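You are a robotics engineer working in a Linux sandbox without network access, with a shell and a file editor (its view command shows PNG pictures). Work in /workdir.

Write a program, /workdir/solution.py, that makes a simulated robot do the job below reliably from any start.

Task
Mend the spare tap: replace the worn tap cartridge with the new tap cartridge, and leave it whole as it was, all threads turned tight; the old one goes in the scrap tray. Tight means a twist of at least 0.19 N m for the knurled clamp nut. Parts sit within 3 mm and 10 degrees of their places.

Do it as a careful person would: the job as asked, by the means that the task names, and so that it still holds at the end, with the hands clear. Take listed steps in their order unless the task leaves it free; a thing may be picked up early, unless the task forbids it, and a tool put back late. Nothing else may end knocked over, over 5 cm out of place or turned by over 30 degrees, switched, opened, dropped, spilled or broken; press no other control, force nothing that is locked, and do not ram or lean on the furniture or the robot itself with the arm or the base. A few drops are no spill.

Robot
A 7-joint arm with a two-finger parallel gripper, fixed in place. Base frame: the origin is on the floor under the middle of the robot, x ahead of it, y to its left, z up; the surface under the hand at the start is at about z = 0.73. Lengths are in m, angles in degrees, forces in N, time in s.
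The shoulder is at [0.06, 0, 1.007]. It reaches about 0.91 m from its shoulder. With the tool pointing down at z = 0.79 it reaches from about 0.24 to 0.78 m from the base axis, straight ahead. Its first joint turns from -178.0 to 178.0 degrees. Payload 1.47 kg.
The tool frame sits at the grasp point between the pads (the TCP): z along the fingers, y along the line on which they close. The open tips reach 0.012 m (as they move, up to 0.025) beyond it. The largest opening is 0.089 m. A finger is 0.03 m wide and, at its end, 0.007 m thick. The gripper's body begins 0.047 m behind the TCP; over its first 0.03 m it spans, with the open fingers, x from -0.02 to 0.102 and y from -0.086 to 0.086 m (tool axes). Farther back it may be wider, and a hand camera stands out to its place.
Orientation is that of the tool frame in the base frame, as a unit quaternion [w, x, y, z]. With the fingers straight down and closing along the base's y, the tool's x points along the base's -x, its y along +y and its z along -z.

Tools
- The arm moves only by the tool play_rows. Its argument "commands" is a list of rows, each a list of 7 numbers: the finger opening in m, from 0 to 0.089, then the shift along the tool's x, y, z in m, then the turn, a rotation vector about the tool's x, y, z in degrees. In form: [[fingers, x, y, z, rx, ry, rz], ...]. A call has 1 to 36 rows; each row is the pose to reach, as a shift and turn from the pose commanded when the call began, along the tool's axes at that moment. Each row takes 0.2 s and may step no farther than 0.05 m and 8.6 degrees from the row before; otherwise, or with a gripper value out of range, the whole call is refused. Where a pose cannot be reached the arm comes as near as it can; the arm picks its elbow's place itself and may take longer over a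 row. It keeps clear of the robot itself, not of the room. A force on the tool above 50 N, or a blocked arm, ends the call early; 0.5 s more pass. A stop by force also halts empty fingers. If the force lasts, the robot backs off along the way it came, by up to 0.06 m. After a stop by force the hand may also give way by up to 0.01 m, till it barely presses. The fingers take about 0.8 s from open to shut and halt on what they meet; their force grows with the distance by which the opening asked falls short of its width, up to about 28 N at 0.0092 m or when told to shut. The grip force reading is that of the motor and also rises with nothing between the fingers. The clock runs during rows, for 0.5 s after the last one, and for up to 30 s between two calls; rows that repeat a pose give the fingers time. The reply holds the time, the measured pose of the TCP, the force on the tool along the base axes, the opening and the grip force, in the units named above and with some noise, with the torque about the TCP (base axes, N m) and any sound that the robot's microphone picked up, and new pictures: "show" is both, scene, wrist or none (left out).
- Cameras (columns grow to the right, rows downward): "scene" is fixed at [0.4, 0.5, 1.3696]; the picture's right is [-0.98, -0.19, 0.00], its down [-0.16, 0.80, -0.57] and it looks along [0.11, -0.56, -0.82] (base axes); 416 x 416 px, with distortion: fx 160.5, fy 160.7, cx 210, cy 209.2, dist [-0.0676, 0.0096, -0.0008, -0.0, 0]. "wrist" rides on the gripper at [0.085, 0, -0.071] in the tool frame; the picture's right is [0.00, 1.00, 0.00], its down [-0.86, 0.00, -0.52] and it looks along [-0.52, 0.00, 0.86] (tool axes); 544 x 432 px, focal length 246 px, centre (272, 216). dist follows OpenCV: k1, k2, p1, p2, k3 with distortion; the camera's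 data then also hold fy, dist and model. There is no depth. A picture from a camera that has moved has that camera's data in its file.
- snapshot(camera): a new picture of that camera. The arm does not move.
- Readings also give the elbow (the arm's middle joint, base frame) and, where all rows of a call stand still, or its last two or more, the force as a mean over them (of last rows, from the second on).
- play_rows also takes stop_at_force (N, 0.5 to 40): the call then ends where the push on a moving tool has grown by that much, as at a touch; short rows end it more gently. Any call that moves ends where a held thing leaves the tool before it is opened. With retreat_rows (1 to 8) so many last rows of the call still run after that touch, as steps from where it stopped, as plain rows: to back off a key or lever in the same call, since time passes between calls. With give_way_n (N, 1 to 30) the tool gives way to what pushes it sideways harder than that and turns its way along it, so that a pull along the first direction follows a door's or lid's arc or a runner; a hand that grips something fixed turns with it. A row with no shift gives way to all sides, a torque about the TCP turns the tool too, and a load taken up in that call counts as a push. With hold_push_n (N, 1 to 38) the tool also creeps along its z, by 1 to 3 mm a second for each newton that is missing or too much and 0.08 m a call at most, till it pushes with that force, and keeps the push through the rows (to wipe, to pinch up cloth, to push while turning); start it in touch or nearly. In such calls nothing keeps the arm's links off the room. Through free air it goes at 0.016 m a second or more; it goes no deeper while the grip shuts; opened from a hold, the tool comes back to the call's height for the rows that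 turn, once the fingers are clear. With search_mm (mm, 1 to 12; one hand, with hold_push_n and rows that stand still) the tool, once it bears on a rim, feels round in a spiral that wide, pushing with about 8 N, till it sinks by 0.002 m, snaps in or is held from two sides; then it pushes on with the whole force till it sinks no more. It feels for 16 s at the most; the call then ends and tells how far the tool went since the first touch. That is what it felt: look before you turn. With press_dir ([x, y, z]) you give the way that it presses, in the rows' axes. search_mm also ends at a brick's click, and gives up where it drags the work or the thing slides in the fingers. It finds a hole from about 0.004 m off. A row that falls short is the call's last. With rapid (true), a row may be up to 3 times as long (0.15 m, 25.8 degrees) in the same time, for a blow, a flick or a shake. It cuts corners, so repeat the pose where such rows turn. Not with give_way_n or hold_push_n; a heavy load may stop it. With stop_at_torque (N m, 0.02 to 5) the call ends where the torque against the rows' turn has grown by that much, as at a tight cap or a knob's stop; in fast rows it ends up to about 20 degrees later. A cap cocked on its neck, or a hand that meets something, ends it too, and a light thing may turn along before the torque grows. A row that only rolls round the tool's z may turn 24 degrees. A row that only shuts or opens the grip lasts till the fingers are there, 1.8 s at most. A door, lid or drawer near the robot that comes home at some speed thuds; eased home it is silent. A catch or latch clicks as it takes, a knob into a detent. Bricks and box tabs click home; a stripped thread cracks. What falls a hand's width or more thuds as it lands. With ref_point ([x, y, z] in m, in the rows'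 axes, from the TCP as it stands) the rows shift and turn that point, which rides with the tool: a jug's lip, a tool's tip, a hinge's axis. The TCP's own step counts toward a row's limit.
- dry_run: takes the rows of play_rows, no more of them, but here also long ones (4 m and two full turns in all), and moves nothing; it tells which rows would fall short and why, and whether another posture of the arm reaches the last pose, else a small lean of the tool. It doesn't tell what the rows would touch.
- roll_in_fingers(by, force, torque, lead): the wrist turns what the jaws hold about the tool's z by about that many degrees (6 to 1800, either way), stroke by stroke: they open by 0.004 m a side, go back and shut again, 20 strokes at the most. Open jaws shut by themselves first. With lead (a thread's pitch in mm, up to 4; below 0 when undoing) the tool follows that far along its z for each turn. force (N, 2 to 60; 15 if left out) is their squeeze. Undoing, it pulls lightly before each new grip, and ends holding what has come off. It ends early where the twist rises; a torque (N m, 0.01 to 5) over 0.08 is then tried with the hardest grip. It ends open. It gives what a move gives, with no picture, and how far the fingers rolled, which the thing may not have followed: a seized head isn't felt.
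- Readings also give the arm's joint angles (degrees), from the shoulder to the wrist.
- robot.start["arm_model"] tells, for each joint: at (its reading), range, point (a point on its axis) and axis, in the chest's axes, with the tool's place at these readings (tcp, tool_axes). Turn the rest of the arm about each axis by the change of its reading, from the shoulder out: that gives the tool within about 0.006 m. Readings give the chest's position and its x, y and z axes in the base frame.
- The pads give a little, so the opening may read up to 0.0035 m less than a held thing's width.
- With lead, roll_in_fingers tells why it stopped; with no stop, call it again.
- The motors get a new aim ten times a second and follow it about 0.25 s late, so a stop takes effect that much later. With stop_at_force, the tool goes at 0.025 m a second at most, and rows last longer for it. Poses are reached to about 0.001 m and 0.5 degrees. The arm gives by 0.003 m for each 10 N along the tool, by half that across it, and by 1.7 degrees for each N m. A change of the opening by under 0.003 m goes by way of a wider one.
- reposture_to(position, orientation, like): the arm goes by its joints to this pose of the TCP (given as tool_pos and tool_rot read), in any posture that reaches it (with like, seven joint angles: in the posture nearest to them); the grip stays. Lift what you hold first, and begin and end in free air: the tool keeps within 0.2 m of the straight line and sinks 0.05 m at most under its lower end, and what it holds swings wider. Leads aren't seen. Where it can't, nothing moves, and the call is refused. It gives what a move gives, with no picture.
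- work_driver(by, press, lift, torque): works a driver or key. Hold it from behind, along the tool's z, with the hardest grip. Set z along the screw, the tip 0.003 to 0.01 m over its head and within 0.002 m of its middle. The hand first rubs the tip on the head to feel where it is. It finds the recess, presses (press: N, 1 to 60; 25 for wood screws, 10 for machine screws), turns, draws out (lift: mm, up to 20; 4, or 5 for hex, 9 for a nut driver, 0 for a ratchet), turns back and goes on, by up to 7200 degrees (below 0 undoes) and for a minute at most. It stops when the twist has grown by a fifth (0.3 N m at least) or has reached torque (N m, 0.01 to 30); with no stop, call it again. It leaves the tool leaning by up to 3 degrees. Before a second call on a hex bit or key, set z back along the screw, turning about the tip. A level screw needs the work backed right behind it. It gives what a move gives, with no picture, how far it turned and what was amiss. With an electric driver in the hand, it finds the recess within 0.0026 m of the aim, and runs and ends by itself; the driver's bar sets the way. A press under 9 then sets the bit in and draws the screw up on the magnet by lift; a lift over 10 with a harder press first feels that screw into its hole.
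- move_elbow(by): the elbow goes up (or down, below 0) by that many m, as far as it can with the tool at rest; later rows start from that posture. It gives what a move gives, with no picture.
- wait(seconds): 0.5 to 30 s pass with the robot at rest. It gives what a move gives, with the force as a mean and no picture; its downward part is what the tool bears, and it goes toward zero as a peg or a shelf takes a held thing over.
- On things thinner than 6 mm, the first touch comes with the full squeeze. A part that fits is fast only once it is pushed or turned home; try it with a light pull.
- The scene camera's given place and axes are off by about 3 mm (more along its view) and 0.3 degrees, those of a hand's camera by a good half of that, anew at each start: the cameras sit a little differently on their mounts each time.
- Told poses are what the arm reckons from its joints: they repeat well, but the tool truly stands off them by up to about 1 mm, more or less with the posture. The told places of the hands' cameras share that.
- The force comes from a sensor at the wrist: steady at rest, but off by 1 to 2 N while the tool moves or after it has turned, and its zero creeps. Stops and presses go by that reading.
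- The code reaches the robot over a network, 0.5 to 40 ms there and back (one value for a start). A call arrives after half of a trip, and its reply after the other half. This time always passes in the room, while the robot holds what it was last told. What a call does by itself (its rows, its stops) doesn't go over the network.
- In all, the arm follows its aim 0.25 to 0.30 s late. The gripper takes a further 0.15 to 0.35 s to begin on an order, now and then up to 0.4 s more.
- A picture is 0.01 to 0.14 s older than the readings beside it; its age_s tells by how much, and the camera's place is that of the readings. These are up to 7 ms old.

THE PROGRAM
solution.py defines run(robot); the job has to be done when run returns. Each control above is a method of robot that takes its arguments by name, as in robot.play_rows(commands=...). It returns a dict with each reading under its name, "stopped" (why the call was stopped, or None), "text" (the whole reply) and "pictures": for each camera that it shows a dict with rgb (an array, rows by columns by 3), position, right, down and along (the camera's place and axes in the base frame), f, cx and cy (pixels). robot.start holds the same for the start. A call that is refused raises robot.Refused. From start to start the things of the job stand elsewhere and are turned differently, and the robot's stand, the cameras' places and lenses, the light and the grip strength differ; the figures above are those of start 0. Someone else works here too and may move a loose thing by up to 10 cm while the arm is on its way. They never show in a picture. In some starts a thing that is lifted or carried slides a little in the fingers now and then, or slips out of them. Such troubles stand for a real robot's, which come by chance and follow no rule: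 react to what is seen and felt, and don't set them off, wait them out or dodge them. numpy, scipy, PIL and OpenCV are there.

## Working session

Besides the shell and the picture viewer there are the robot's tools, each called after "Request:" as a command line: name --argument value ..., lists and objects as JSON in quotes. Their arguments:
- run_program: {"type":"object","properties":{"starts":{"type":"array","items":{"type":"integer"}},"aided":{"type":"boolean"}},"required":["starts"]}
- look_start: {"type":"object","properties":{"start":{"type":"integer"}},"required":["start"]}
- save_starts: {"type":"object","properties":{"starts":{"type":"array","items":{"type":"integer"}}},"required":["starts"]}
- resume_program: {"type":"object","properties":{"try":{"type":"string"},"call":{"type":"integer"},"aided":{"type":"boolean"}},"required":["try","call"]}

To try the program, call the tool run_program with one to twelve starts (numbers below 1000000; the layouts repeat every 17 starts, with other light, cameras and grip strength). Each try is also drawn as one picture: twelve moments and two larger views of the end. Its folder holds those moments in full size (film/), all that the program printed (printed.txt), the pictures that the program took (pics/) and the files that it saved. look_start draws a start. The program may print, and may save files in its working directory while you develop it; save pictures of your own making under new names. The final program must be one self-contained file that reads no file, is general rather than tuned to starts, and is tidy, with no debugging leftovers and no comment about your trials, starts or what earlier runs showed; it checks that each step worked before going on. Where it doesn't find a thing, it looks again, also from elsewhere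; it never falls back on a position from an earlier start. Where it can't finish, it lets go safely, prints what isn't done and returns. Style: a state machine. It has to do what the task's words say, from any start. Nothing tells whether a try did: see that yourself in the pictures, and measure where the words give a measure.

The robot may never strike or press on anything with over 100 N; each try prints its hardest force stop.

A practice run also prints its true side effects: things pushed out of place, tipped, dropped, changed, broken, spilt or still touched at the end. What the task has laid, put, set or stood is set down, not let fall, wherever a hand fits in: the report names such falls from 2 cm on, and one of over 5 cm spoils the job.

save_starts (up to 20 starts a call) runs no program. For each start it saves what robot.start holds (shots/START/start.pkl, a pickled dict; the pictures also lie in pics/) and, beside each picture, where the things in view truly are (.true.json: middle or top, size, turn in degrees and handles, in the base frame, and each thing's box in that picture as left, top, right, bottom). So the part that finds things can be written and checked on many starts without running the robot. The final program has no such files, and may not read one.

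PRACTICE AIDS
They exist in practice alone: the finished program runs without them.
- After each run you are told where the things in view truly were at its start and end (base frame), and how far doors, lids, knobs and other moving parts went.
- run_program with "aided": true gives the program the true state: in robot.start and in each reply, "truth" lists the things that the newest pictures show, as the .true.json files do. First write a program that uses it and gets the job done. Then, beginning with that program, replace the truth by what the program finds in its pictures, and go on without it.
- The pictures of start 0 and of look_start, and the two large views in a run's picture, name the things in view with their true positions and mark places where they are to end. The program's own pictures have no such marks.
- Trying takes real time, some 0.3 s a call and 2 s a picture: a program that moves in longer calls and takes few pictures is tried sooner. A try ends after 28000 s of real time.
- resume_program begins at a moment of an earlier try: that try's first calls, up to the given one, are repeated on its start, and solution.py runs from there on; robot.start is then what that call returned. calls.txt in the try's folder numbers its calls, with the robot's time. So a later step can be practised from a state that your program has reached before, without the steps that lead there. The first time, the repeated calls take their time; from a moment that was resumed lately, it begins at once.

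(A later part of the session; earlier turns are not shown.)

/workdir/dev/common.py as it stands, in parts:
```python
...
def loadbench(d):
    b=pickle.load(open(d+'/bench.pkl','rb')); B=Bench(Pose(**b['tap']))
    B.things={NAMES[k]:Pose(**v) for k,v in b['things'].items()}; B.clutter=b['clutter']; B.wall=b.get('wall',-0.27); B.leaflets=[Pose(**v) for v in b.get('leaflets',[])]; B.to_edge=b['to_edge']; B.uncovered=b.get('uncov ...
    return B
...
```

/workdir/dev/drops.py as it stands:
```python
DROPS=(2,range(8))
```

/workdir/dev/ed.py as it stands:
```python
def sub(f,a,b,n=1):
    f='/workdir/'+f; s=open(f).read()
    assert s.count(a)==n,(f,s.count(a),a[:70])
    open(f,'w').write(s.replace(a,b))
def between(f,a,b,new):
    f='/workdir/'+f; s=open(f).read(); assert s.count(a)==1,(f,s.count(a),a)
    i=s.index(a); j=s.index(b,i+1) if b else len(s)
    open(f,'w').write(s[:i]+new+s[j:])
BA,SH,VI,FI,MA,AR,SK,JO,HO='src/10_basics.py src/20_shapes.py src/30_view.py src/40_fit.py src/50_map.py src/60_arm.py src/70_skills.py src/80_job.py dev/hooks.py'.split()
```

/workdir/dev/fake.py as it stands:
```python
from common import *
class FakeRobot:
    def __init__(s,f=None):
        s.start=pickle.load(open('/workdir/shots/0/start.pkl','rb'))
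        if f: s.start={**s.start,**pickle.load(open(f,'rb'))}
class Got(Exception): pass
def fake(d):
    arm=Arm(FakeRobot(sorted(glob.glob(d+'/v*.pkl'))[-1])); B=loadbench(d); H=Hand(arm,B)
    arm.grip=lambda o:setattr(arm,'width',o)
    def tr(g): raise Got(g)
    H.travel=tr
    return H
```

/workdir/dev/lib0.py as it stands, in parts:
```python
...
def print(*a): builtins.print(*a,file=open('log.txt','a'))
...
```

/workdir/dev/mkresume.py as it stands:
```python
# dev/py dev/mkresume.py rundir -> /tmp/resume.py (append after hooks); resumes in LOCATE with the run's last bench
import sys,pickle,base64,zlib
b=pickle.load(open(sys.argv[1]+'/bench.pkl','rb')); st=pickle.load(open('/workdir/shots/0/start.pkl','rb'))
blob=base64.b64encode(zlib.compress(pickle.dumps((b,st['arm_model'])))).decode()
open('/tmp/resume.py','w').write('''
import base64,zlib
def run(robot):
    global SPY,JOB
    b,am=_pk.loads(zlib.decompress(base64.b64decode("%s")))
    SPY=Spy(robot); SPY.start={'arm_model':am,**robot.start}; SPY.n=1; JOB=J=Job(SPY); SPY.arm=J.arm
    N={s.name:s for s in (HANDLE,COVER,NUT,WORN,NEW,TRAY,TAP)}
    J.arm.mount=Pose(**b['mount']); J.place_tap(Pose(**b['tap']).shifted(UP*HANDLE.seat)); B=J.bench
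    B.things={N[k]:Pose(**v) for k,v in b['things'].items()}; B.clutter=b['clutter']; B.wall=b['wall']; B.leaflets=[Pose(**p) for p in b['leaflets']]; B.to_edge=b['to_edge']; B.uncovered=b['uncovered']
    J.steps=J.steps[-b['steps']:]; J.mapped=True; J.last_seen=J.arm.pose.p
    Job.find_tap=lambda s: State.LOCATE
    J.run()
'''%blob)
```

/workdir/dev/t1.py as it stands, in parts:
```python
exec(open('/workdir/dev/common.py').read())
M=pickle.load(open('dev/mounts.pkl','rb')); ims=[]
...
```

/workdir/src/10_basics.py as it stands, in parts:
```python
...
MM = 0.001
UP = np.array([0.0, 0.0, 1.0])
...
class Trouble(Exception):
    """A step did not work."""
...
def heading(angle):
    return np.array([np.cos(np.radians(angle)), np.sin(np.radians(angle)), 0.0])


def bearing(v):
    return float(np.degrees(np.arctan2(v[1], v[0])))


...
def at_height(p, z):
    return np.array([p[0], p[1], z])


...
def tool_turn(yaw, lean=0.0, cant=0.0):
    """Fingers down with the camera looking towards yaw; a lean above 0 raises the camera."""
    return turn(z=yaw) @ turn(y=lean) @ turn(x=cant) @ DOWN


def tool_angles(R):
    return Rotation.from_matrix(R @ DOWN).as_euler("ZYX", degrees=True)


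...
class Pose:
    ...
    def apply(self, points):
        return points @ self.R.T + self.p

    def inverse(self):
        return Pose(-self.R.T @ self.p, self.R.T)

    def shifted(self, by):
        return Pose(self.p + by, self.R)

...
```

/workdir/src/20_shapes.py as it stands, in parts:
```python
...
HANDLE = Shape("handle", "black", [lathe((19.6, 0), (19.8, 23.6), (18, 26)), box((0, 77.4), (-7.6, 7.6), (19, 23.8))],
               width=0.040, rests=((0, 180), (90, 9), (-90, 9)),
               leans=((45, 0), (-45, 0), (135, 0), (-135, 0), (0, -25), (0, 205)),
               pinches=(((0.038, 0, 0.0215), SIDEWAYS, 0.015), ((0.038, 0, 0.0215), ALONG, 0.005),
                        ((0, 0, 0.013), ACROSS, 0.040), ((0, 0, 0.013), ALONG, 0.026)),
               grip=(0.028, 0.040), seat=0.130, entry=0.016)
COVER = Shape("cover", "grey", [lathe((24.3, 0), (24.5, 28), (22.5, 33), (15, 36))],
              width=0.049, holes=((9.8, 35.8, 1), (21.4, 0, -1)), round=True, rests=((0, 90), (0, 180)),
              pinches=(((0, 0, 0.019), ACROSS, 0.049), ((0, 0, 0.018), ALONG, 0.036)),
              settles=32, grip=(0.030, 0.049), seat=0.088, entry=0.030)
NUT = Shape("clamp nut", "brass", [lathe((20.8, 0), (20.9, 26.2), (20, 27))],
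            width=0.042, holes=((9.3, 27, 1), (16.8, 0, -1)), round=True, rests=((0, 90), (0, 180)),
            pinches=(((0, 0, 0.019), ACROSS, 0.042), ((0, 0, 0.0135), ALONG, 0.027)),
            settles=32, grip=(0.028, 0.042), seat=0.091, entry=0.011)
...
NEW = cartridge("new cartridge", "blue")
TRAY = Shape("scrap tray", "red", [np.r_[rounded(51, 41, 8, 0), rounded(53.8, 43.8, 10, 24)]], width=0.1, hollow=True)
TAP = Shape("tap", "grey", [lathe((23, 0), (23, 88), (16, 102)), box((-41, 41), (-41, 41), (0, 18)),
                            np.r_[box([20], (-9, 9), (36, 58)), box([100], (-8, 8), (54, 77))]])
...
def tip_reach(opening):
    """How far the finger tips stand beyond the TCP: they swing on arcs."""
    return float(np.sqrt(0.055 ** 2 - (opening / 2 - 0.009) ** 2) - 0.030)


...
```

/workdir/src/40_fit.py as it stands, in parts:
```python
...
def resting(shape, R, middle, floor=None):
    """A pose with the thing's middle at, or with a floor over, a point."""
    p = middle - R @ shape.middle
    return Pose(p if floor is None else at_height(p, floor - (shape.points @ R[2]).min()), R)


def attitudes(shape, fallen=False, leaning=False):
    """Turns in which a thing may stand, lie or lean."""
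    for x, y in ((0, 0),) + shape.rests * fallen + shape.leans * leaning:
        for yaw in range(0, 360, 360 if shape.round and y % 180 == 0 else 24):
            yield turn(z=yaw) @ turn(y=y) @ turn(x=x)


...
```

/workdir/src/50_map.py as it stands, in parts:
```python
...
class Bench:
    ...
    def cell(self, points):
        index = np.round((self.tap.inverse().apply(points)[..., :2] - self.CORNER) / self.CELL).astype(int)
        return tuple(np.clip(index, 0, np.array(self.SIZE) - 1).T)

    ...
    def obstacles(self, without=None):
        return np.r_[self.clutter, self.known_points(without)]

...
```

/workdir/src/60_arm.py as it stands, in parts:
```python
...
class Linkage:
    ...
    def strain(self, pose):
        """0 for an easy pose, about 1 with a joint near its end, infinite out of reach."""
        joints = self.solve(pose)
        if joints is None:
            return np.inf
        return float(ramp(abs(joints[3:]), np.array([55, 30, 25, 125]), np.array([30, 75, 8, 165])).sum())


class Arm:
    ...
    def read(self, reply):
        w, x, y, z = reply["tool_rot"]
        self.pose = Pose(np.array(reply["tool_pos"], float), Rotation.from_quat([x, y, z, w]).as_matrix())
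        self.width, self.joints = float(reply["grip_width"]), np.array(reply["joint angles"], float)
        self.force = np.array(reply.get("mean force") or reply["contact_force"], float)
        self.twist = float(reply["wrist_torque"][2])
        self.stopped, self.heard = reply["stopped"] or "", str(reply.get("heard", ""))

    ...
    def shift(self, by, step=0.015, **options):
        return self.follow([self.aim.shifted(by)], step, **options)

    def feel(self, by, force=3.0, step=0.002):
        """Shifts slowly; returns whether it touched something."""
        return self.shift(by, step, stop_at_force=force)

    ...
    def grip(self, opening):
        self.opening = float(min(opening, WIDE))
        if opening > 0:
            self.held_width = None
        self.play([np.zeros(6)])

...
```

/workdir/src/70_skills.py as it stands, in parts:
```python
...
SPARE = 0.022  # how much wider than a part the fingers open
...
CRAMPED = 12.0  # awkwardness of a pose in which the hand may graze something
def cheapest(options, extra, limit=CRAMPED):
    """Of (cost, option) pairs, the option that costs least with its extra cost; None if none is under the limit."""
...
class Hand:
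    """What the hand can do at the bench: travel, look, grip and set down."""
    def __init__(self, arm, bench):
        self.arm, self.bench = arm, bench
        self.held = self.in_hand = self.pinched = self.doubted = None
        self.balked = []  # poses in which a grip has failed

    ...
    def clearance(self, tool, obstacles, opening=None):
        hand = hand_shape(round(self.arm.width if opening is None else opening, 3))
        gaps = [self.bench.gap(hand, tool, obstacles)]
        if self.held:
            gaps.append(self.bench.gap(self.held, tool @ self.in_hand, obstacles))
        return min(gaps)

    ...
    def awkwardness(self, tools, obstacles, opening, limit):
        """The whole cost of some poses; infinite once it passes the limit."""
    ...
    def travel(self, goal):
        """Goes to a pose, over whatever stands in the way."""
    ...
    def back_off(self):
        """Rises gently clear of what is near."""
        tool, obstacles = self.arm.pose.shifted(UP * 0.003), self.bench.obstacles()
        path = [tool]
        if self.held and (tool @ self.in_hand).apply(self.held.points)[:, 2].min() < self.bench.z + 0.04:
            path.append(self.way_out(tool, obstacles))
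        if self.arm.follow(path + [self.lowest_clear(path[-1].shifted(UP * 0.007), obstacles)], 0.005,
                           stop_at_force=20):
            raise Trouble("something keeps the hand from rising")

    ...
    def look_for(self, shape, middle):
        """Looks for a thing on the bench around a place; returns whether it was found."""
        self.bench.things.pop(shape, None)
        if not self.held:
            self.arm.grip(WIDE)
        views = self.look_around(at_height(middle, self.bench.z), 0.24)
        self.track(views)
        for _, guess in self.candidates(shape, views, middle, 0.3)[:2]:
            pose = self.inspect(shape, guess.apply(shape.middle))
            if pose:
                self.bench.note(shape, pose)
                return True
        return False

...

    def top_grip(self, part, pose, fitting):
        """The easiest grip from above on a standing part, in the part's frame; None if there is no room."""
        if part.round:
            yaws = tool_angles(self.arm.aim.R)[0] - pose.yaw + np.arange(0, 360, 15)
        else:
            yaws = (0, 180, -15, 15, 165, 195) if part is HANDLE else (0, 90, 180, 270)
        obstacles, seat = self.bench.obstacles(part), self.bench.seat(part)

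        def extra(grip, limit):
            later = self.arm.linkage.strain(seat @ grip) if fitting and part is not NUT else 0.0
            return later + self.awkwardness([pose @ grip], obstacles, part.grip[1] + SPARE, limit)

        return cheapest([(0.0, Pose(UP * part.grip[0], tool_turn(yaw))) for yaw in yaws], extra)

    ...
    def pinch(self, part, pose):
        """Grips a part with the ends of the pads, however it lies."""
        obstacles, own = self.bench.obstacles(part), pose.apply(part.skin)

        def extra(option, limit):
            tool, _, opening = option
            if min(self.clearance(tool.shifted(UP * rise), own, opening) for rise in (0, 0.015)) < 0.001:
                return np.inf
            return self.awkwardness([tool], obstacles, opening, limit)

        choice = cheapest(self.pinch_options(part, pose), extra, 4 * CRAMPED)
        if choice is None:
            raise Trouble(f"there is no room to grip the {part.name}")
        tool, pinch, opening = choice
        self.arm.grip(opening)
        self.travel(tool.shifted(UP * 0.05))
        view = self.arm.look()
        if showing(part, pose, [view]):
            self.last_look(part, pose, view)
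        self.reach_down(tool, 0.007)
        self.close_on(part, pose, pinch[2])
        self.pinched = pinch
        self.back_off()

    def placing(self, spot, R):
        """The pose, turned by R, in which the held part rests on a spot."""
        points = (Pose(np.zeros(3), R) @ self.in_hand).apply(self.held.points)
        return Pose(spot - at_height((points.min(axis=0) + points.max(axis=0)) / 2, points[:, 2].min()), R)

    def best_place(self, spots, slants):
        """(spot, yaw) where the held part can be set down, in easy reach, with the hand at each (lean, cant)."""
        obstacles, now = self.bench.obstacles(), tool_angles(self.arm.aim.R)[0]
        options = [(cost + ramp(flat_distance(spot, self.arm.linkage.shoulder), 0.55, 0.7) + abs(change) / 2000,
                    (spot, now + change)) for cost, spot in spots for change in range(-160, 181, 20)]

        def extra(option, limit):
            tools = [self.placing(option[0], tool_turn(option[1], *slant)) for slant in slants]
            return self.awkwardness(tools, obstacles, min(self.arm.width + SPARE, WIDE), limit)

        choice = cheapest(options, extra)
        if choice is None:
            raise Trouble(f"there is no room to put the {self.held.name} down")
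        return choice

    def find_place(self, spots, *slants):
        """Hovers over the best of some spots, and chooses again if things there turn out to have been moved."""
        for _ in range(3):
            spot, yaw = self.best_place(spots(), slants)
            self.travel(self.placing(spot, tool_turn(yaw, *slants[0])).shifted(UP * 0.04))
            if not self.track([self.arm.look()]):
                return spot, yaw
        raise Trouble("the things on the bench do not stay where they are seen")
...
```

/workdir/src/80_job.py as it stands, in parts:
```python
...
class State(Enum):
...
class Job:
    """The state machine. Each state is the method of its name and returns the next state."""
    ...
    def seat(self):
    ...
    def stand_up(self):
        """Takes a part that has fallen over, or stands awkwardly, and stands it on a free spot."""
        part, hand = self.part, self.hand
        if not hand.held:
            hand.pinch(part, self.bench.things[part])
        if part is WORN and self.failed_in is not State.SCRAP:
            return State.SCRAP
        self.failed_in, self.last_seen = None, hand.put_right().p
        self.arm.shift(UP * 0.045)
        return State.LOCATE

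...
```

View /workdir/pics/a.png

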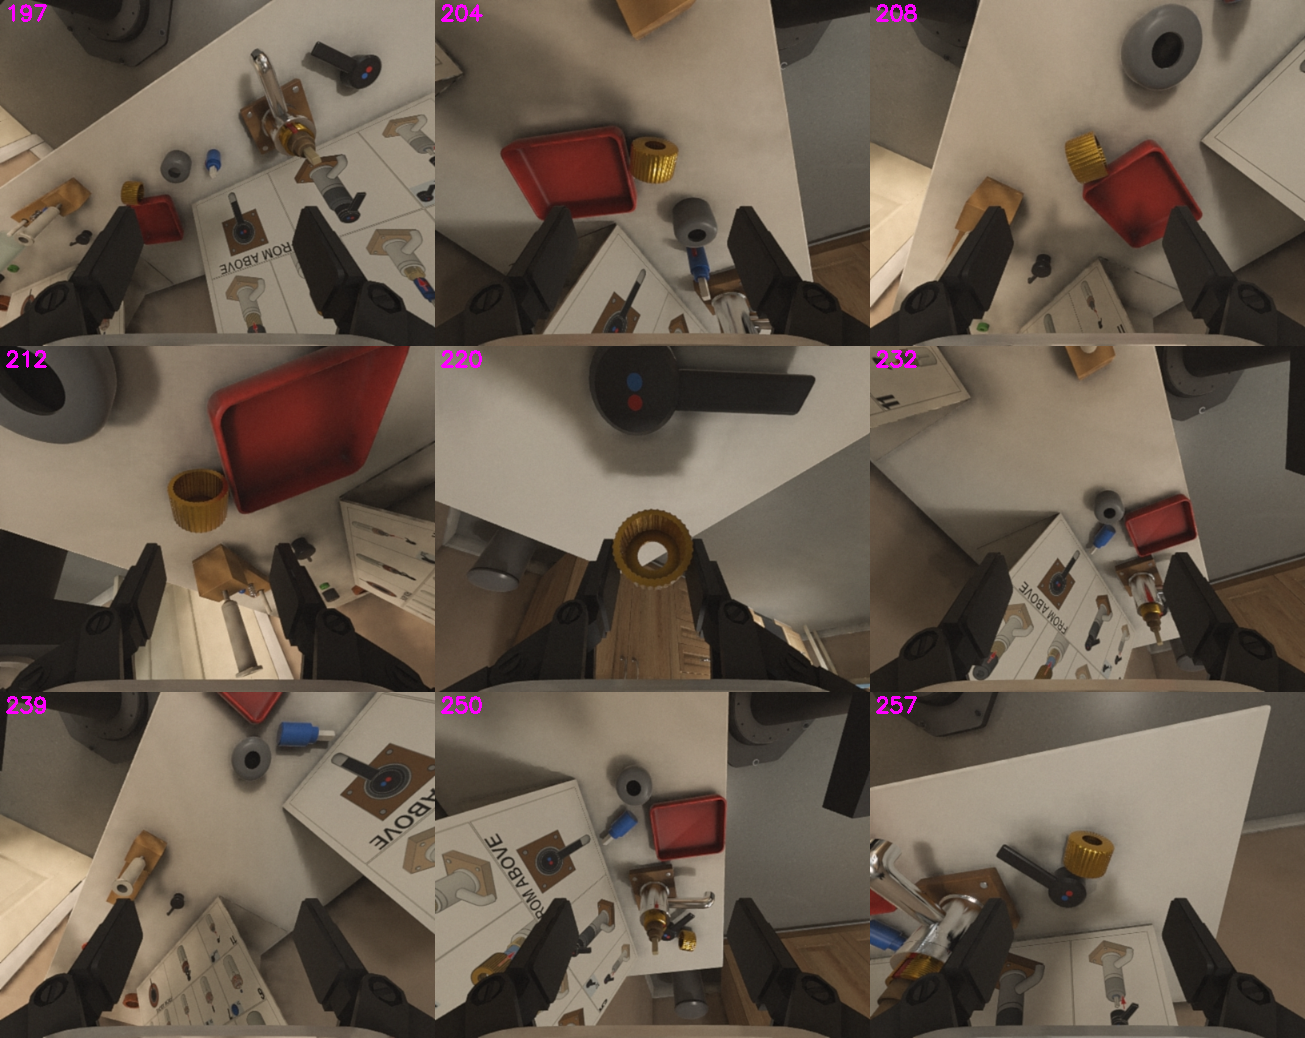

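```bash
cd /workdir; cat > /tmp/e.py <<'EOF'
import sys; sys.path.insert(0,'/workdir/dev')
from ed import *
sub(SK,'''    def top_grip(self, part, pose, fitting):''','''    def catching(self, tool, obstacles, width, opening):
        """The cost of a grip whose fingers, as they shut, would catch something else along with the part."""
        gap = min(self.clearance(tool, obstacles, between) for between in (width, (width + opening) / 2))
        return np.interp(gap, [-MM, MM, 3 * MM], [3 * CRAMPED, 2, 0])

    def top_grip(self, part, pose, fitting):''')
sub(SK,'''        obstacles, seat = self.bench.obstacles(part), self.bench.seat(part)

        def extra(grip, limit):
            later = self.arm.linkage.strain(seat @ grip) if fitting and part is not NUT else 0.0
            return later + self.awkwardness([pose @ grip], obstacles, part.grip[1] + SPARE, limit)
''','''        obstacles, seat, width = self.bench.obstacles(part), self.bench.seat(part), part.grip[1]

        def extra(grip, limit):
            later = self.arm.linkage.strain(seat @ grip) if fitting and part is not NUT else 0.0
            return (later + self.catching(pose @ grip, obstacles, width, width + SPARE)
                    + self.awkwardness([pose @ grip], obstacles, width + SPARE, limit))
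''')
sub(SK,'''            tool, _, opening = option
''','''            tool, (_, _, width), opening = option
''')
sub(SK,'''            return self.awkwardness([tool], obstacles, opening, limit)

        choice = cheapest(self.pinch_options''','''            cost = self.awkwardness([tool], obstacles, opening, limit)
            return cost if cost > limit else cost + self.catching(tool, obstacles, width, opening)

        choice = cheapest(self.pinch_options''')
sub(SK,"something keeps the hand from rising","the hand was stopped as it rose")
EOF
python /tmp/e.py; cat > /tmp/t.py <<'EOF'
from fake import *
H=fake('/workdir/runs/029_start86'); B=H.bench
B.things={k:v for k,v in B.things.items() if k in (TAP,TRAY)}; T=B.things[TRAY]
g=np.random.default_rng(1)
for part in (NUT,COVER,NEW,HANDLE):
  for i in range(6):
    R=list(attitudes(part,True))[g.integers(len(list(attitudes(part,True))))]; d=heading(g.uniform(90,270))
    for r in np.arange(0.05,0.15,0.001):
        P=resting(part,R,T.p+d*r,B.z)
        if B.gap(part,P,T.apply(TRAY.skin))>0.0005: break
    t=time.time(); got={}
    oc=H.catching
    try: H.pinch(part,P)
    except Got as e:
        tool=e.args[0].shifted(-UP*0.05); ob=B.obstacles(part); o=H.arm.width
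        print(part.name,'tilt %.0f'%P.tilt,np.round(tool_angles(tool.R)),'open %.0f'%(o*1e3),'gaps',[round(H.clearance(tool,ob,w)*1e3,1) for w in (o,o-0.005,o-0.01)],'%.1fs'%(time.time()-t))
    except Trouble as e: print(part.name,'tilt %.0f'%P.tilt,e)
EOF
dev/py /tmp/t.py; dev/build dev/hooks.py
```

```text
clamp nut tilt 90 [-102.   43.    0.] open 49 gaps [6.6, 7.5, 7.0] 1.2s
clamp nut tilt 90 [ -8. -15. -16.] open 64 gaps [5.2, 4.2, 3.2] 0.8s
clamp nut tilt 90 [-76. -15.  16.] open 64 gaps [3.2, 1.9, 0.7] 2.3s
clamp nut tilt 180 [165.   0.   0.] open 64 gaps [4.6, 4.6, 4.5] 1.7s
clamp nut tilt 90 [162.   0.   0.] open 49 gaps [6.5, 6.5, 6.5] 1.7s
clamp nut tilt 90 there is no room to grip the clamp nut
cover tilt 90 [180.   0. -15.] open 71 gaps [7.6, 6.3, 4.8] 0.8s
cover tilt 0 [-165.    0.    0.] open 71 gaps [11.2, 10.2, 10.2] 0.5s
cover tilt 90 [-72.  43.   0.] open 71 gaps [4.2, 3.2, 3.5] 0.2s
cover tilt 90 [-93. -31.  18.] open 71 gaps [8.0, 6.7, 5.6] 0.8s
cover tilt 90 [-156.    0.   15.] open 71 gaps [2.4, 2.4, 2.4] 0.7s
cover tilt 90 [144.   0. -15.] open 71 gaps [7.9, 6.6, 5.5] 0.6s
new cartridge tilt 90 [108.  14.   0.] open 47 gaps [12.2, 12.2, 12.2] 1.0s
new cartridge tilt 0 [69.  0.  0.] open 31 gaps [26.0, 26.0, 26.0] 0.9s
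new cartridge tilt 0 [-66.   0.   0.] open 31 gaps [30.0, 30.0, 30.0] 0.9s
new cartridge tilt 0 [102.   0.   0.] open 31 gaps [30.0, 30.0, 30.0] 0.7s
new cartridge tilt 90 [168.   0.  15.] open 19 gaps [12.9, 13.7, 13.7] 1.5s
new cartridge tilt 90 [-138.    0.    0.] open 88 gaps [7.7, 5.9, 5.8] 2.1s
handle tilt 90 [-120.    0.    0.] open 27 gaps [2.4, -0.1, -2.1] 0.8s
handle tilt 180 [-156.    0.    0.] open 37 gaps [11.4, 11.7, 11.7] 0.1s
handle tilt 180 [-90.   0.   0.] open 50 gaps [5.4, 7.8, 8.0] 0.8s
handle tilt 90 [-180.  -32.    0.] open 36 gaps [5.1, 5.1, 5.1] 0.7s
handle tilt 180 [-72. -32.  -0.] open 25 gaps [8.8, 9.9, 11.2] 0.3s
handle tilt 90 [-156.    0.    0.] open 48 gaps [12.9, 15.2, 15.3] 0.5s
```

```bash
cd /workdir; cat > /tmp/t.py <<'EOF'
from common import *
import re
for d in sorted(glob.glob('/workdir/runs/02[3479]_*')):
    if not os.path.exists(d+'/bench.pkl'): continue
    B=loadbench(d); L=open(d+'/log.txt').read().split('\n'); part=''
    ev=[]
    for i,l in enumerate(L):
        if l.startswith('=='): part=' '.join(l.split()[2:-4])
        if l.startswith('!! Slipped'):
            w=L[i-1].split(); p=B.tap.inverse().apply(np.array([float(x) for x in w[3:6]])*MM)
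            ev.append([part,np.round(p*1e3).astype(int),'inj' if 'DROP' in L[i-2] else 'nat',''])
        if 'nowhere to be seen' in l and ev and ev[-1][0] in l: ev[-1][3]='LOST'
    for e in ev: print(d[-11:],*e)
EOF
dev/py /tmp/t.py > /tmp/ev.txt; grep LOST /tmp/ev.txt; for p in handle cover nut worn new; do echo $p $(grep -c $p /tmp/ev.txt); done
```

```text
023_start23 clamp nut [ 26 -50 196] inj LOST
023_start28 clamp nut [ 10  12 199] inj LOST
023_start30 clamp nut [ 29  72 188] inj LOST
024_start22 handle [ -2 -26 199] inj LOST
024_start49 handle [ -1 -37 196] inj LOST
024_start52 handle [  2 -20 197] inj LOST
027_start55 cover [ 13 -54 199] inj LOST
027_start81 clamp nut [  6  18 199] inj LOST
029_start82 cover [  7 -36 198] inj LOST
handle 23
cover 22
nut 18
worn 7
new 17
```

Request:
run_program --starts '[205,207,208,202]' --aided true

```text
start 205: the program ran to its end; ended at 637 s after 330 calls; force stops 0; side effects: none; picture: runs/031_start205/film.png
truly, at the start (base frame, m): tap cartridge middle [0.493, 0.181, 0.764], turned -3.0 degrees; tap cover middle [0.485, 0.3, 0.836], turned -90.0 degrees; tap handle middle [0.456, 0.3, 0.873], turned -90.0 degrees; scrap top [0.556, 0.009, 0.734], turned -109.0 degrees; pump barrel middle [0.425, -0.085, 0.792], turned 0.0 degrees; scrap tray middle [0.556, 0.009, 0.742], turned -109.0 degrees; valve ball middle [0.425, -0.136, 0.761], turned 0.0 degrees; drying block middle [0.425, -0.151, 0.752], turned 90.0 degrees
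truly, at the end (base frame, m): tap cover middle [0.485, 0.3, 0.836], turned -82.0 degrees; tap handle middle [0.456, 0.3, 0.873], turned -90.0 degrees; worn tap cartridge middle [0.554, 0.01, 0.768], turned -90.0 degrees; scrap top [0.556, 0.009, 0.734], turned -109.0 degrees; tap leaflet middle [0.658, 0.301, 0.863], turned -90.0 degrees
The clamp nut is tight: it took 0.32 N m.
The tap is mended and the worn cartridge is in the scrap tray.

start 207: the program ran to its end; ended at 645 s after 320 calls; force stops 0; side effects: none; picture: runs/031_start207/film.png
truly, at the start (base frame, m): tap cartridge middle [0.472, 0.154, 0.764], turned 46.0 degrees; tap cover middle [0.535, 0.35, 0.836], turned -90.0 degrees; tap handle middle [0.506, 0.35, 0.873], turned -90.0 degrees; scrap top [0.649, 0.017, 0.734], turned -79.0 degrees; pump barrel middle [0.475, -0.035, 0.792], turned 0.0 degrees; valve ball middle [0.475, -0.086, 0.761], turned 0.0 degrees; pump piston middle [0.475, -0.17, 0.759], turned 0.0 degrees; pump spring middle [0.475, -0.126, 0.749], turned 0.0 degrees; drying block middle [0.475, -0.101, 0.752], turned 90.0 degrees; dispenser jar middle [0.5, -0.27, 0.782], turned -90.0 degrees; pump head middle [0.57, -0.126, 0.741], turned 0.0 degrees; dispenser leaflet middle [0.729, -0.27, 0.863], turned -90.0 degrees
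truly, at the end (base frame, m): tap cover middle [0.535, 0.35, 0.836], turned -90.0 degrees; tap handle middle [0.506, 0.35, 0.873], turned -91.0 degrees; worn tap cartridge middle [0.647, 0.019, 0.768], turned 170.0 degrees; scrap top [0.649, 0.017, 0.734], turned -79.0 degrees; tap leaflet middle [0.69, 0.322, 0.863], turned -93.0 degrees
The clamp nut is tight: it took 0.33 N m.
The tap is mended and the worn cartridge is in the scrap tray.

start 208: the program ran to its end; ended at 686 s after 327 calls; force stops 0; side effects: none; picture: runs/031_start208/film.png
truly, at the start (base frame, m): tap cartridge middle [0.454, -0.013, 0.764], turned 87.0 degrees; tap cover middle [0.435, 0.3, 0.836], turned -90.0 degrees; tap handle middle [0.406, 0.3, 0.873], turned -90.0 degrees; scrap top [0.586, 0.002, 0.734], turned -101.0 degrees; pump barrel middle [0.375, -0.085, 0.792], turned 0.0 degrees; valve ball middle [0.375, -0.136, 0.761], turned 0.0 degrees; drying block middle [0.375, -0.151, 0.752], turned 90.0 degrees; scrap tray middle [0.586, 0.002, 0.742], turned -101.0 degrees; tap leaflet middle [0.606, 0.312, 0.863], turned -84.0 degrees; pump spring middle [0.375, -0.176, 0.749], turned 0.0 degrees; pump head middle [0.47, -0.176, 0.741], turned 0.0 degrees
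truly, at the end (base frame, m): tap cover middle [0.435, 0.3, 0.836], turned -86.0 degrees; tap handle middle [0.406, 0.3, 0.873], turned -91.0 degrees; worn tap cartridge middle [0.582, 0.001, 0.768], turned -90.0 degrees; scrap top [0.586, 0.002, 0.734], turned -101.0 degrees; tap leaflet middle [0.606, 0.312, 0.863], turned -84.0 degrees
PUT_ASIDE: it slipped out of the fingers
RECOVER: the hand was stopped as it rose
The clamp nut is tight: it took 0.34 N m.
The tap is mended and the worn cartridge is in the scrap tray.

start 202: the program ran to its end; ended at 731 s after 378 calls; force stops 0; side effects: none; picture: runs/031_start202/film.png
truly, at the start (base frame, m): tap cartridge middle [0.388, 0.258, 0.764], turned -106.0 degrees; tap cover middle [0.385, 0.35, 0.836], turned -90.0 degrees; tap handle middle [0.356, 0.35, 0.873], turned -90.0 degrees; scrap top [0.483, 0.063, 0.734], turned -119.0 degrees; tap leaflet middle [0.583, 0.374, 0.863], turned -92.0 degrees
truly, at the end (base frame, m): tap cover middle [0.385, 0.35, 0.836], turned -91.0 degrees; tap handle middle [0.356, 0.351, 0.873], turned -93.0 degrees; worn tap cartridge middle [0.481, 0.063, 0.768], turned -90.0 degrees; scrap top [0.483, 0.063, 0.734], turned -119.0 degrees; tap leaflet middle [0.583, 0.374, 0.863], turned -92.0 degrees
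The clamp nut is tight: it took 0.35 N m.
SEAT: it slipped out of the fingers
The tap is mended and the worn cartridge is in the scrap tray.
```

```bash
cd /workdir; cat > /tmp/e.py <<'EOF'
import sys; sys.path.insert(0,'/workdir/dev')
from ed import *
sub(SK,'''        """Grips a part with the ends of the pads, however it lies."""''','''        """Grips a part with the ends of the pads, however it lies; returns whether there was room for that."""''')
sub(SK,'''extra, 4 * CRAMPED)
        if choice is None:
            raise Trouble(f"there is no room to grip the {part.name}")
''','''extra, 2 * CRAMPED)
        if choice is None:
            return False
''')
sub(SK,'''        self.pinched = pinch
        self.back_off()
''','''        self.pinched = pinch
        self.back_off()
        return True

    def coax(self, part, pose):
        """Draws a part that is hemmed in a little towards the open bench, with the shut finger tips on top of it."""
        bench, obstacles = self.bench, self.bench.obstacles(part)
        top = at_height(pose.apply(part.middle), pose.apply(part.pieces[0])[:, 2].max())

        def room(by):
            gaps = [bench.gap(part, pose.shifted(k * by), obstacles) for k in (0.3, 1, 2)]
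            return sum(gaps) + min(bench.to_edge[bench.cell(top + by)], 0.05)

        def extra(tool, limit):
            return self.awkwardness([tool, tool.shifted(aside)], obstacles, 0.0, limit)

        aside = max((0.022 * heading(angle) for angle in range(0, 360, 15)), key=room)
        turns = [(abs(np.sin(np.radians(off))) + abs(lean) / 20, tool_turn(bearing(aside) + off, lean))
                 for off in range(0, 360, 15) for lean in (0, -20, 20, 40)]
        tool = cheapest([(cost, Pose(top - R[:, 2] * tip_reach(0), R)) for cost, R in turns], extra, 4 * CRAMPED)
        if tool is None:
            raise Trouble(f"there is no room to get at the {part.name}")
        self.arm.grip(0.0)
        self.travel(tool.shifted(UP * 0.03))
        if not self.arm.feel(UP * (bench.z - self.arm.pose.p[2])):
            raise Trouble(f"the {part.name} is not felt where it was seen")
        self.arm.shift(UP * -MM)
        self.arm.feel(aside, 10, 0.001)
        self.back_off()
''')
sub(JO,'''        if not hand.held:
            hand.pinch(part, self.bench.things[part])
''','''        if not hand.held and not hand.pinch(part, self.bench.things[part]):
            hand.coax(part, self.bench.things[part])
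            return State.LOCATE
''')
EOF
python /tmp/e.py; grep -n "DROP\|^== LOC\|^!!" runs/027_start52/log.txt | cut -c1-120 | head -12; python dev/mkresume.py runs/027_start52
cat > /tmp/stop.py <<'EOF'
def _sd(self): return State.END
Job.step_done=_sd
Job.seat=_sd
EOF
dev/build dev/hooks.py /tmp/resume.py /tmp/stop.py
```

```text
374:!! Trouble the cover is no longer where it was seen
378:== LOCATE cover call 289 cpu 37
417:      DROP
419:!! Slipped it slipped out of the fingers
423:== LOCATE cover call 314 cpu 44
492:!! Trouble the fingers met something on the way down
496:== LOCATE cover call 357 cpu 59
538:!! Trouble the fingers met something on the way down
542:== LOCATE cover call 386 cpu 68
579:!! Trouble the fingers met something on the way down
583:== LOCATE cover call 410 cpu 78
626:!! Trouble the fingers met something on the way down
```

```bash
cd /workdir; cat > /tmp/e.py <<'EOF'
import sys; sys.path.insert(0,'/workdir/dev')
from ed import *
sub(SK,'''        if not self.arm.feel(UP * (bench.z - self.arm.pose.p[2])):
            raise Trouble(f"the {part.name} is not felt where it was seen")
        self.arm.shift(UP * -MM)
        self.arm.feel(aside, 10, 0.001)
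''','''        self.arm.feel(UP * (bench.z - self.arm.pose.p[2]))
        self.arm.shift(UP * -MM)
        self.arm.feel(aside, 10, 0.001)
        self.balked.clear()
''')
sub(SK,'''        if choice is None:
            return False
''','''        if choice is None or len(self.balked) > 1:
            return False
''')
sub(SK,'''        self.bench.things.pop(shape, None)

    def let_go''','''        self.bench.things.pop(shape, None)
        self.balked.clear()

    def let_go''')
sub(SK,"# poses in which a grip has failed","# poses in which the grip that is being tried has failed")
EOF
python /tmp/e.py; dev/build dev/hooks.py /tmp/resume.py /tmp/stop.py
```

```text
(no output)
```

Request:
resume_program --try "027_start52" --call 314 --aided true

```text
start 52: the program ran to its end; ended at 941 s after 129 calls; force stops 0; side effects: tr cover is still touched; picture: runs/032_start52/film.png
truly, at the start (base frame, m): tap cartridge middle [0.493, 0.181, 0.764], turned -3.0 degrees; tap cover middle [0.485, 0.3, 0.836], turned -90.0 degrees; tap handle middle [0.456, 0.3, 0.873], turned -90.0 degrees; scrap top [0.556, 0.009, 0.734], turned -109.0 degrees
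truly, at the end (base frame, m): tap cover middle [0.438, 0.182, 0.766], turned 136.0 degrees; worn tap cartridge middle [0.553, 0.011, 0.768], turned -91.0 degrees; scrap top [0.556, 0.009, 0.734], turned -109.0 degrees; scrap tray middle [0.556, 0.009, 0.742], turned -109.0 degrees; tap leaflet middle [0.658, 0.301, 0.863], turned -90.0 degrees; pump barrel middle [0.425, -0.085, 0.792], turned 0.0 degrees; drying block middle [0.425, -0.151, 0.752], turned 90.0 degrees; pump head middle [0.52, -0.176, 0.741], turned 0.0 degrees; pump piston middle [0.425, -0.22, 0.759], turned 0.0 degrees
```

```bash
cd /workdir; dev/lg 032_start52 1 130 0.3 | grep -v "locate/\|tray\|handle\|centre_on\|reposture" | awk '!($1=="fit" && $4==p){print} {p=$4}' | cut -c1-170
```

```text
      fit 0.51 cover 374.9 -85.8 754.6 yaw 64 tilt 90 | err -0.1 1.2 -0.4 yaw 180 tt 90 free 3 0.3s
      fit 0.44 cover 374.4 -86.0 754.6 yaw 64 tilt 90 | err -0.6 1.0 -0.4 yaw 180 tt 90 free 3 0.6s
      fit 0.46 cover 374.3 -86.2 755.2 yaw 155 tilt 91 | err -0.7 0.8 0.2 yaw -89 tt 90 free 6 3.5s
== STAND_UP cover call 37 cpu 20
38 stand_up/coax/grip t709 374.8 -85.9 895.2 a -75 -0 -0 F 0.3 0.1 -0.1 T 0.01 w0.0 J -20 151 -10 51 -111
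39 stand_up/coax/travel t712 370.4 -94.0 831.9 a -120 20 0 F 0.3 -0.4 -0.3 T 0.03 w0.0 J -33 158 19 35 -102
40 stand_up/coax/feel t715 370.4 -93.2 806.4 a -120 20 0 F -0.1 0.2 0.7 T 0.0 w0.0 J -36 159 26 31 -109 row 15: TOUCH
41 stand_up/coax t716 370.6 -93.3 806.3 a -120 20 0 F -0.2 0.3 2.6 T 0.01 w0.0 J -36 159 26 31 -109
42 stand_up/coax/feel t721 348.0 -93.0 805.7 a -120 20 0 F -0.1 0.1 0.5 T 0.0 w0.0 J -35 163 21 31 -107
43 stand_up/coax/back_off t723 347.7 -93.6 825.6 a -120 20 0 F -0.1 0.0 -0.1 T 0.0 w0.0 J -32 162 16 35 -102
== LOCATE cover call 43 cpu 21
      fit 0.39 cover 362.4 -83.5 754.6 yaw 65 tilt 90 | err -0.6 0.5 -0.4 yaw 179 tt 90 free 3 0.8s
      fit 0.39 cover 362.3 -83.1 754.6 yaw 66 tilt 90 | err -0.7 0.9 -0.4 yaw 180 tt 90 free 3 0.7s
      fit 0.41 cover 362.1 -83.2 754.9 yaw -49 tilt 91 | err -0.9 0.8 -0.1 yaw 65 tt 90 free 6 4.8s
== STAND_UP cover call 56 cpu 34
57 stand_up/coax/grip t764 362.0 -83.3 895.2 a -76 0 -0 F 0.0 0.2 0.0 T 0.01 w0.0 J -14 153 -7 52 -113
58 stand_up/coax/travel t767 353.8 -97.3 827.6 a -120 40 -0 F 0.1 0.1 -0.3 T 0.0 w0.0 J -43 156 44 49 -135
59 stand_up/coax/feel t770 354.5 -96.8 806.4 a -120 40 -0 F -0.2 0.0 0.5 T -0.02 w0.0 J -44 155 50 48 -141 row 13: TOUCH
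60 stand_up/coax t770 354.7 -97.0 806.3 a -120 40 -0 F -0.4 0.1 2.8 T -0.01 w0.0 J -44 155 51 48 -142
61 stand_up/coax/feel t776 332.3 -95.9 805.5 a -120 40 -0 F 0.1 0.0 -0.2 T 0.01 w0.0 J -44 159 46 47 -141
62 stand_up/coax/back_off t778 332.5 -95.7 835.8 a -120 40 -0 F 0.2 0.1 0.0 T 0.01 w0.0 J -41 160 37 49 -131
== LOCATE cover call 62 cpu 36
      fit 0.42 cover 352.8 -81.0 754.6 yaw 67 tilt 90 | err -0.2 0.0 0.6 yaw -1 tt 90 free 3 0.9s
      fit 0.43 cover 352.3 -80.5 754.6 yaw 68 tilt 90 | err -0.7 0.5 0.6 yaw -0 tt 90 free 3 0.8s
== STAND_UP cover call 80 cpu 44
81 stand_up/pinch/grip t818 352.7 -81.0 894.7 a -76 0 0 F 0.1 0.2 0.5 T 0.02 w58.8 J -17 155 -10 52 -111
82 stand_up/pinch/travel t823 350.0 -86.7 869.4 a 117 -5 -0 F -0.5 0.2 0.6 T 0.01 w58.8 J 6 154 8 50 38
83 stand_up/pinch/travel t826 349.0 -88.4 819.4 a 68 -32 0 F 0.3 0.2 0.3 T 0.03 w58.8 J -6 156 41 49 44
      fit 0.53 cover 352.2 -81.8 754.6 yaw 68 tilt 90 | err -0.8 -0.8 0.6 yaw 0 tt 90 free 3 0.1s
85 stand_up/pinch/reach_down/feel t830 348.8 -88.2 769.6 a 68 -32 0 F 0.1 -0.2 -0.1 T 0.01 w58.8 J -5 155 51 42 34
86 stand_up/pinch/close_on/grip t831 348.8 -88.2 769.6 a 68 -32 0 F 0.1 0.0 0.0 T 0.01 w48.4 J -5 156 51 42 34
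87 stand_up/pinch/back_off t835 348.6 -88.3 827.4 a 68 -32 0 F 0.1 0.0 -0.2 T 0.0 w48.4 J -6 156 40 50 45
88 stand_up/put_right/upend/free_place/find_place/travel t858 392.0 102.7 809.9 a -126 -0 0 F -0.5 -0.3 0.2 T -0.01 w48.4 J 15 153 2 32 -39
89 stand_up/put_right/upend/free_place/find_place/travel t862 410.9 186.4 809.4 a -52 -32 -0 F -0.3 0.0 0.1 T 0.03 w48.4 J 25 140 -50 48 -46
91 stand_up/put_right/upend/set_down/travel t864 411.1 186.1 794.5 a -52 -32 -0 F -0.3 0.1 0.3 T 0.03 w48.4 J 24 140 -53 47 -43
92 stand_up/put_right/upend/set_down/feel t868 411.0 185.9 769.7 a -52 -32 -0 F -0.1 0.1 0.3 T 0.0 w48.4 J 23 139 -58 46 -38 row 15: TOUCH
93 stand_up/put_right/upend/let_go/grip t869 411.1 185.9 769.7 a -52 -32 -0 F -0.1 0.0 0.0 T 0.01 w56.4 J 23 139 -58 46 -38
94 stand_up/put_right/upend t874 426.6 166.1 765.9 a -52 58 1 F 0.5 -0.3 -1.1 T 0.01 w56.4 J 36 117 23 65 -141
95 stand_up/put_right/upend/close_on/grip t875 425.5 166.0 765.8 a -52 58 0 F 0.5 -0.2 -1.1 T 0.01 w48.8 J 36 117 23 65 -141
99 stand_up/put_right/upend/free_place/find_place/travel t882 464.1 169.3 817.8 a -52 0 0 F 0.1 -0.2 -0.5 T -0.01 w48.8 J -1 134 0 37 -105
101 stand_up/put_right/upend/set_down/travel t884 464.8 169.7 801.9 a -52 0 -0 F 0.0 -0.1 -1.0 T 0.0 w48.8 J -1 134 0 35 -105
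102 stand_up/put_right/upend/set_down/feel t887 465.0 170.0 777.6 a -52 0 -0 F -0.2 0.1 0.4 T -0.01 w48.8 J 0 135 0 31 -105 row 14: TOUCH
103 stand_up/put_right/upend/let_go/grip t888 465.0 170.0 777.6 a -52 0 -0 F -0.2 -0.1 0.0 T 0.0 w70.9 J 0 135 0 31 -105
104 stand_up t890 463.7 169.4 822.2 a -52 0 0 F -0.1 0.1 -0.2 T -0.02 w70.9 J 0 134 0 38 -105
== LOCATE cover call 104 cpu 63
      fit 0.68 cover 439.0 182.6 748.1 yaw 17 tilt 0 | err -0.0 0.6 0.1 yaw -29 tt 0 free 3 0.8s
      fit 0.68 cover 438.7 182.9 748.1 yaw 13 tilt 0 | err -0.3 0.9 0.1 yaw -33 tt 0 free 3 0.9s
== PICK_UP cover call 117 cpu 70
118 pick_up/grip t922 438.8 182.6 844.6 a -34 -0 -0 F 0.2 0.0 -0.1 T 0.0 w70.9 J 17 137 -1 41 -119
119 pick_up/travel t928 438.7 182.6 805.1 a 159 0 0 F -0.4 -0.4 0.7 T -0.02 w70.9 J 9 138 -2 34 48
120 pick_up/travel t930 438.6 182.7 805.2 a 86 0 -0 F -0.1 0.0 0.3 T -0.01 w70.9 J 3 139 -1 34 120
      fit 0.70 cover 439.0 182.4 748.1 yaw -53 tilt 0 | err 0.0 0.4 0.1 yaw -99 tt 0 free 2 0.0s
122 pick_up t931 438.6 182.6 799.6 a 86 0 -0 F 0.0 -0.1 0.6 T -0.01 w70.9 J 3 139 -1 33 120
127 pick_up/reach_down/feel t937 439.0 181.9 760.0 a 86 0 -0 F 0.1 0.1 0.1 T 0.0 w70.9 J 3 139 -2 26 121
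129 pick_up/close_on/grip t939 438.7 181.9 760.0 a 86 0 -0 F 0.0 0.1 0.4 T 0.0 w48.8 J 3 139 -2 26 121
130 pick_up/back_off t941 438.6 181.7 778.0 a 86 0 -0 F 0.0 0.1 -0.6 T 0.0 w48.8 J 3 139 -1 29 120
```

```bash
cd /workdir; cat > /tmp/e.py <<'EOF'
import sys; sys.path.insert(0,'/workdir/dev')
from ed import *
sub(SK,"return sum(gaps) + min(bench.to_edge[bench.cell(top + by)], 0.05)","return sum(gaps) + 3 * min(bench.to_edge[bench.cell(top + by)], 0.04)")
EOF
python /tmp/e.py; cat > /tmp/force.py <<'EOF'
_pinch=Hand.pinch; _n=[0]
def pinch(self,part,pose):
    _n[0]+=1
    return _n[0]>1 and _pinch(self,part,pose)
Hand.pinch=pinch
EOF
dev/build dev/hooks.py dev/drops.py /tmp/force.py; awk 'length>120{print FILENAME": "FNR}' src/*.py
```

```text
(no output)
```

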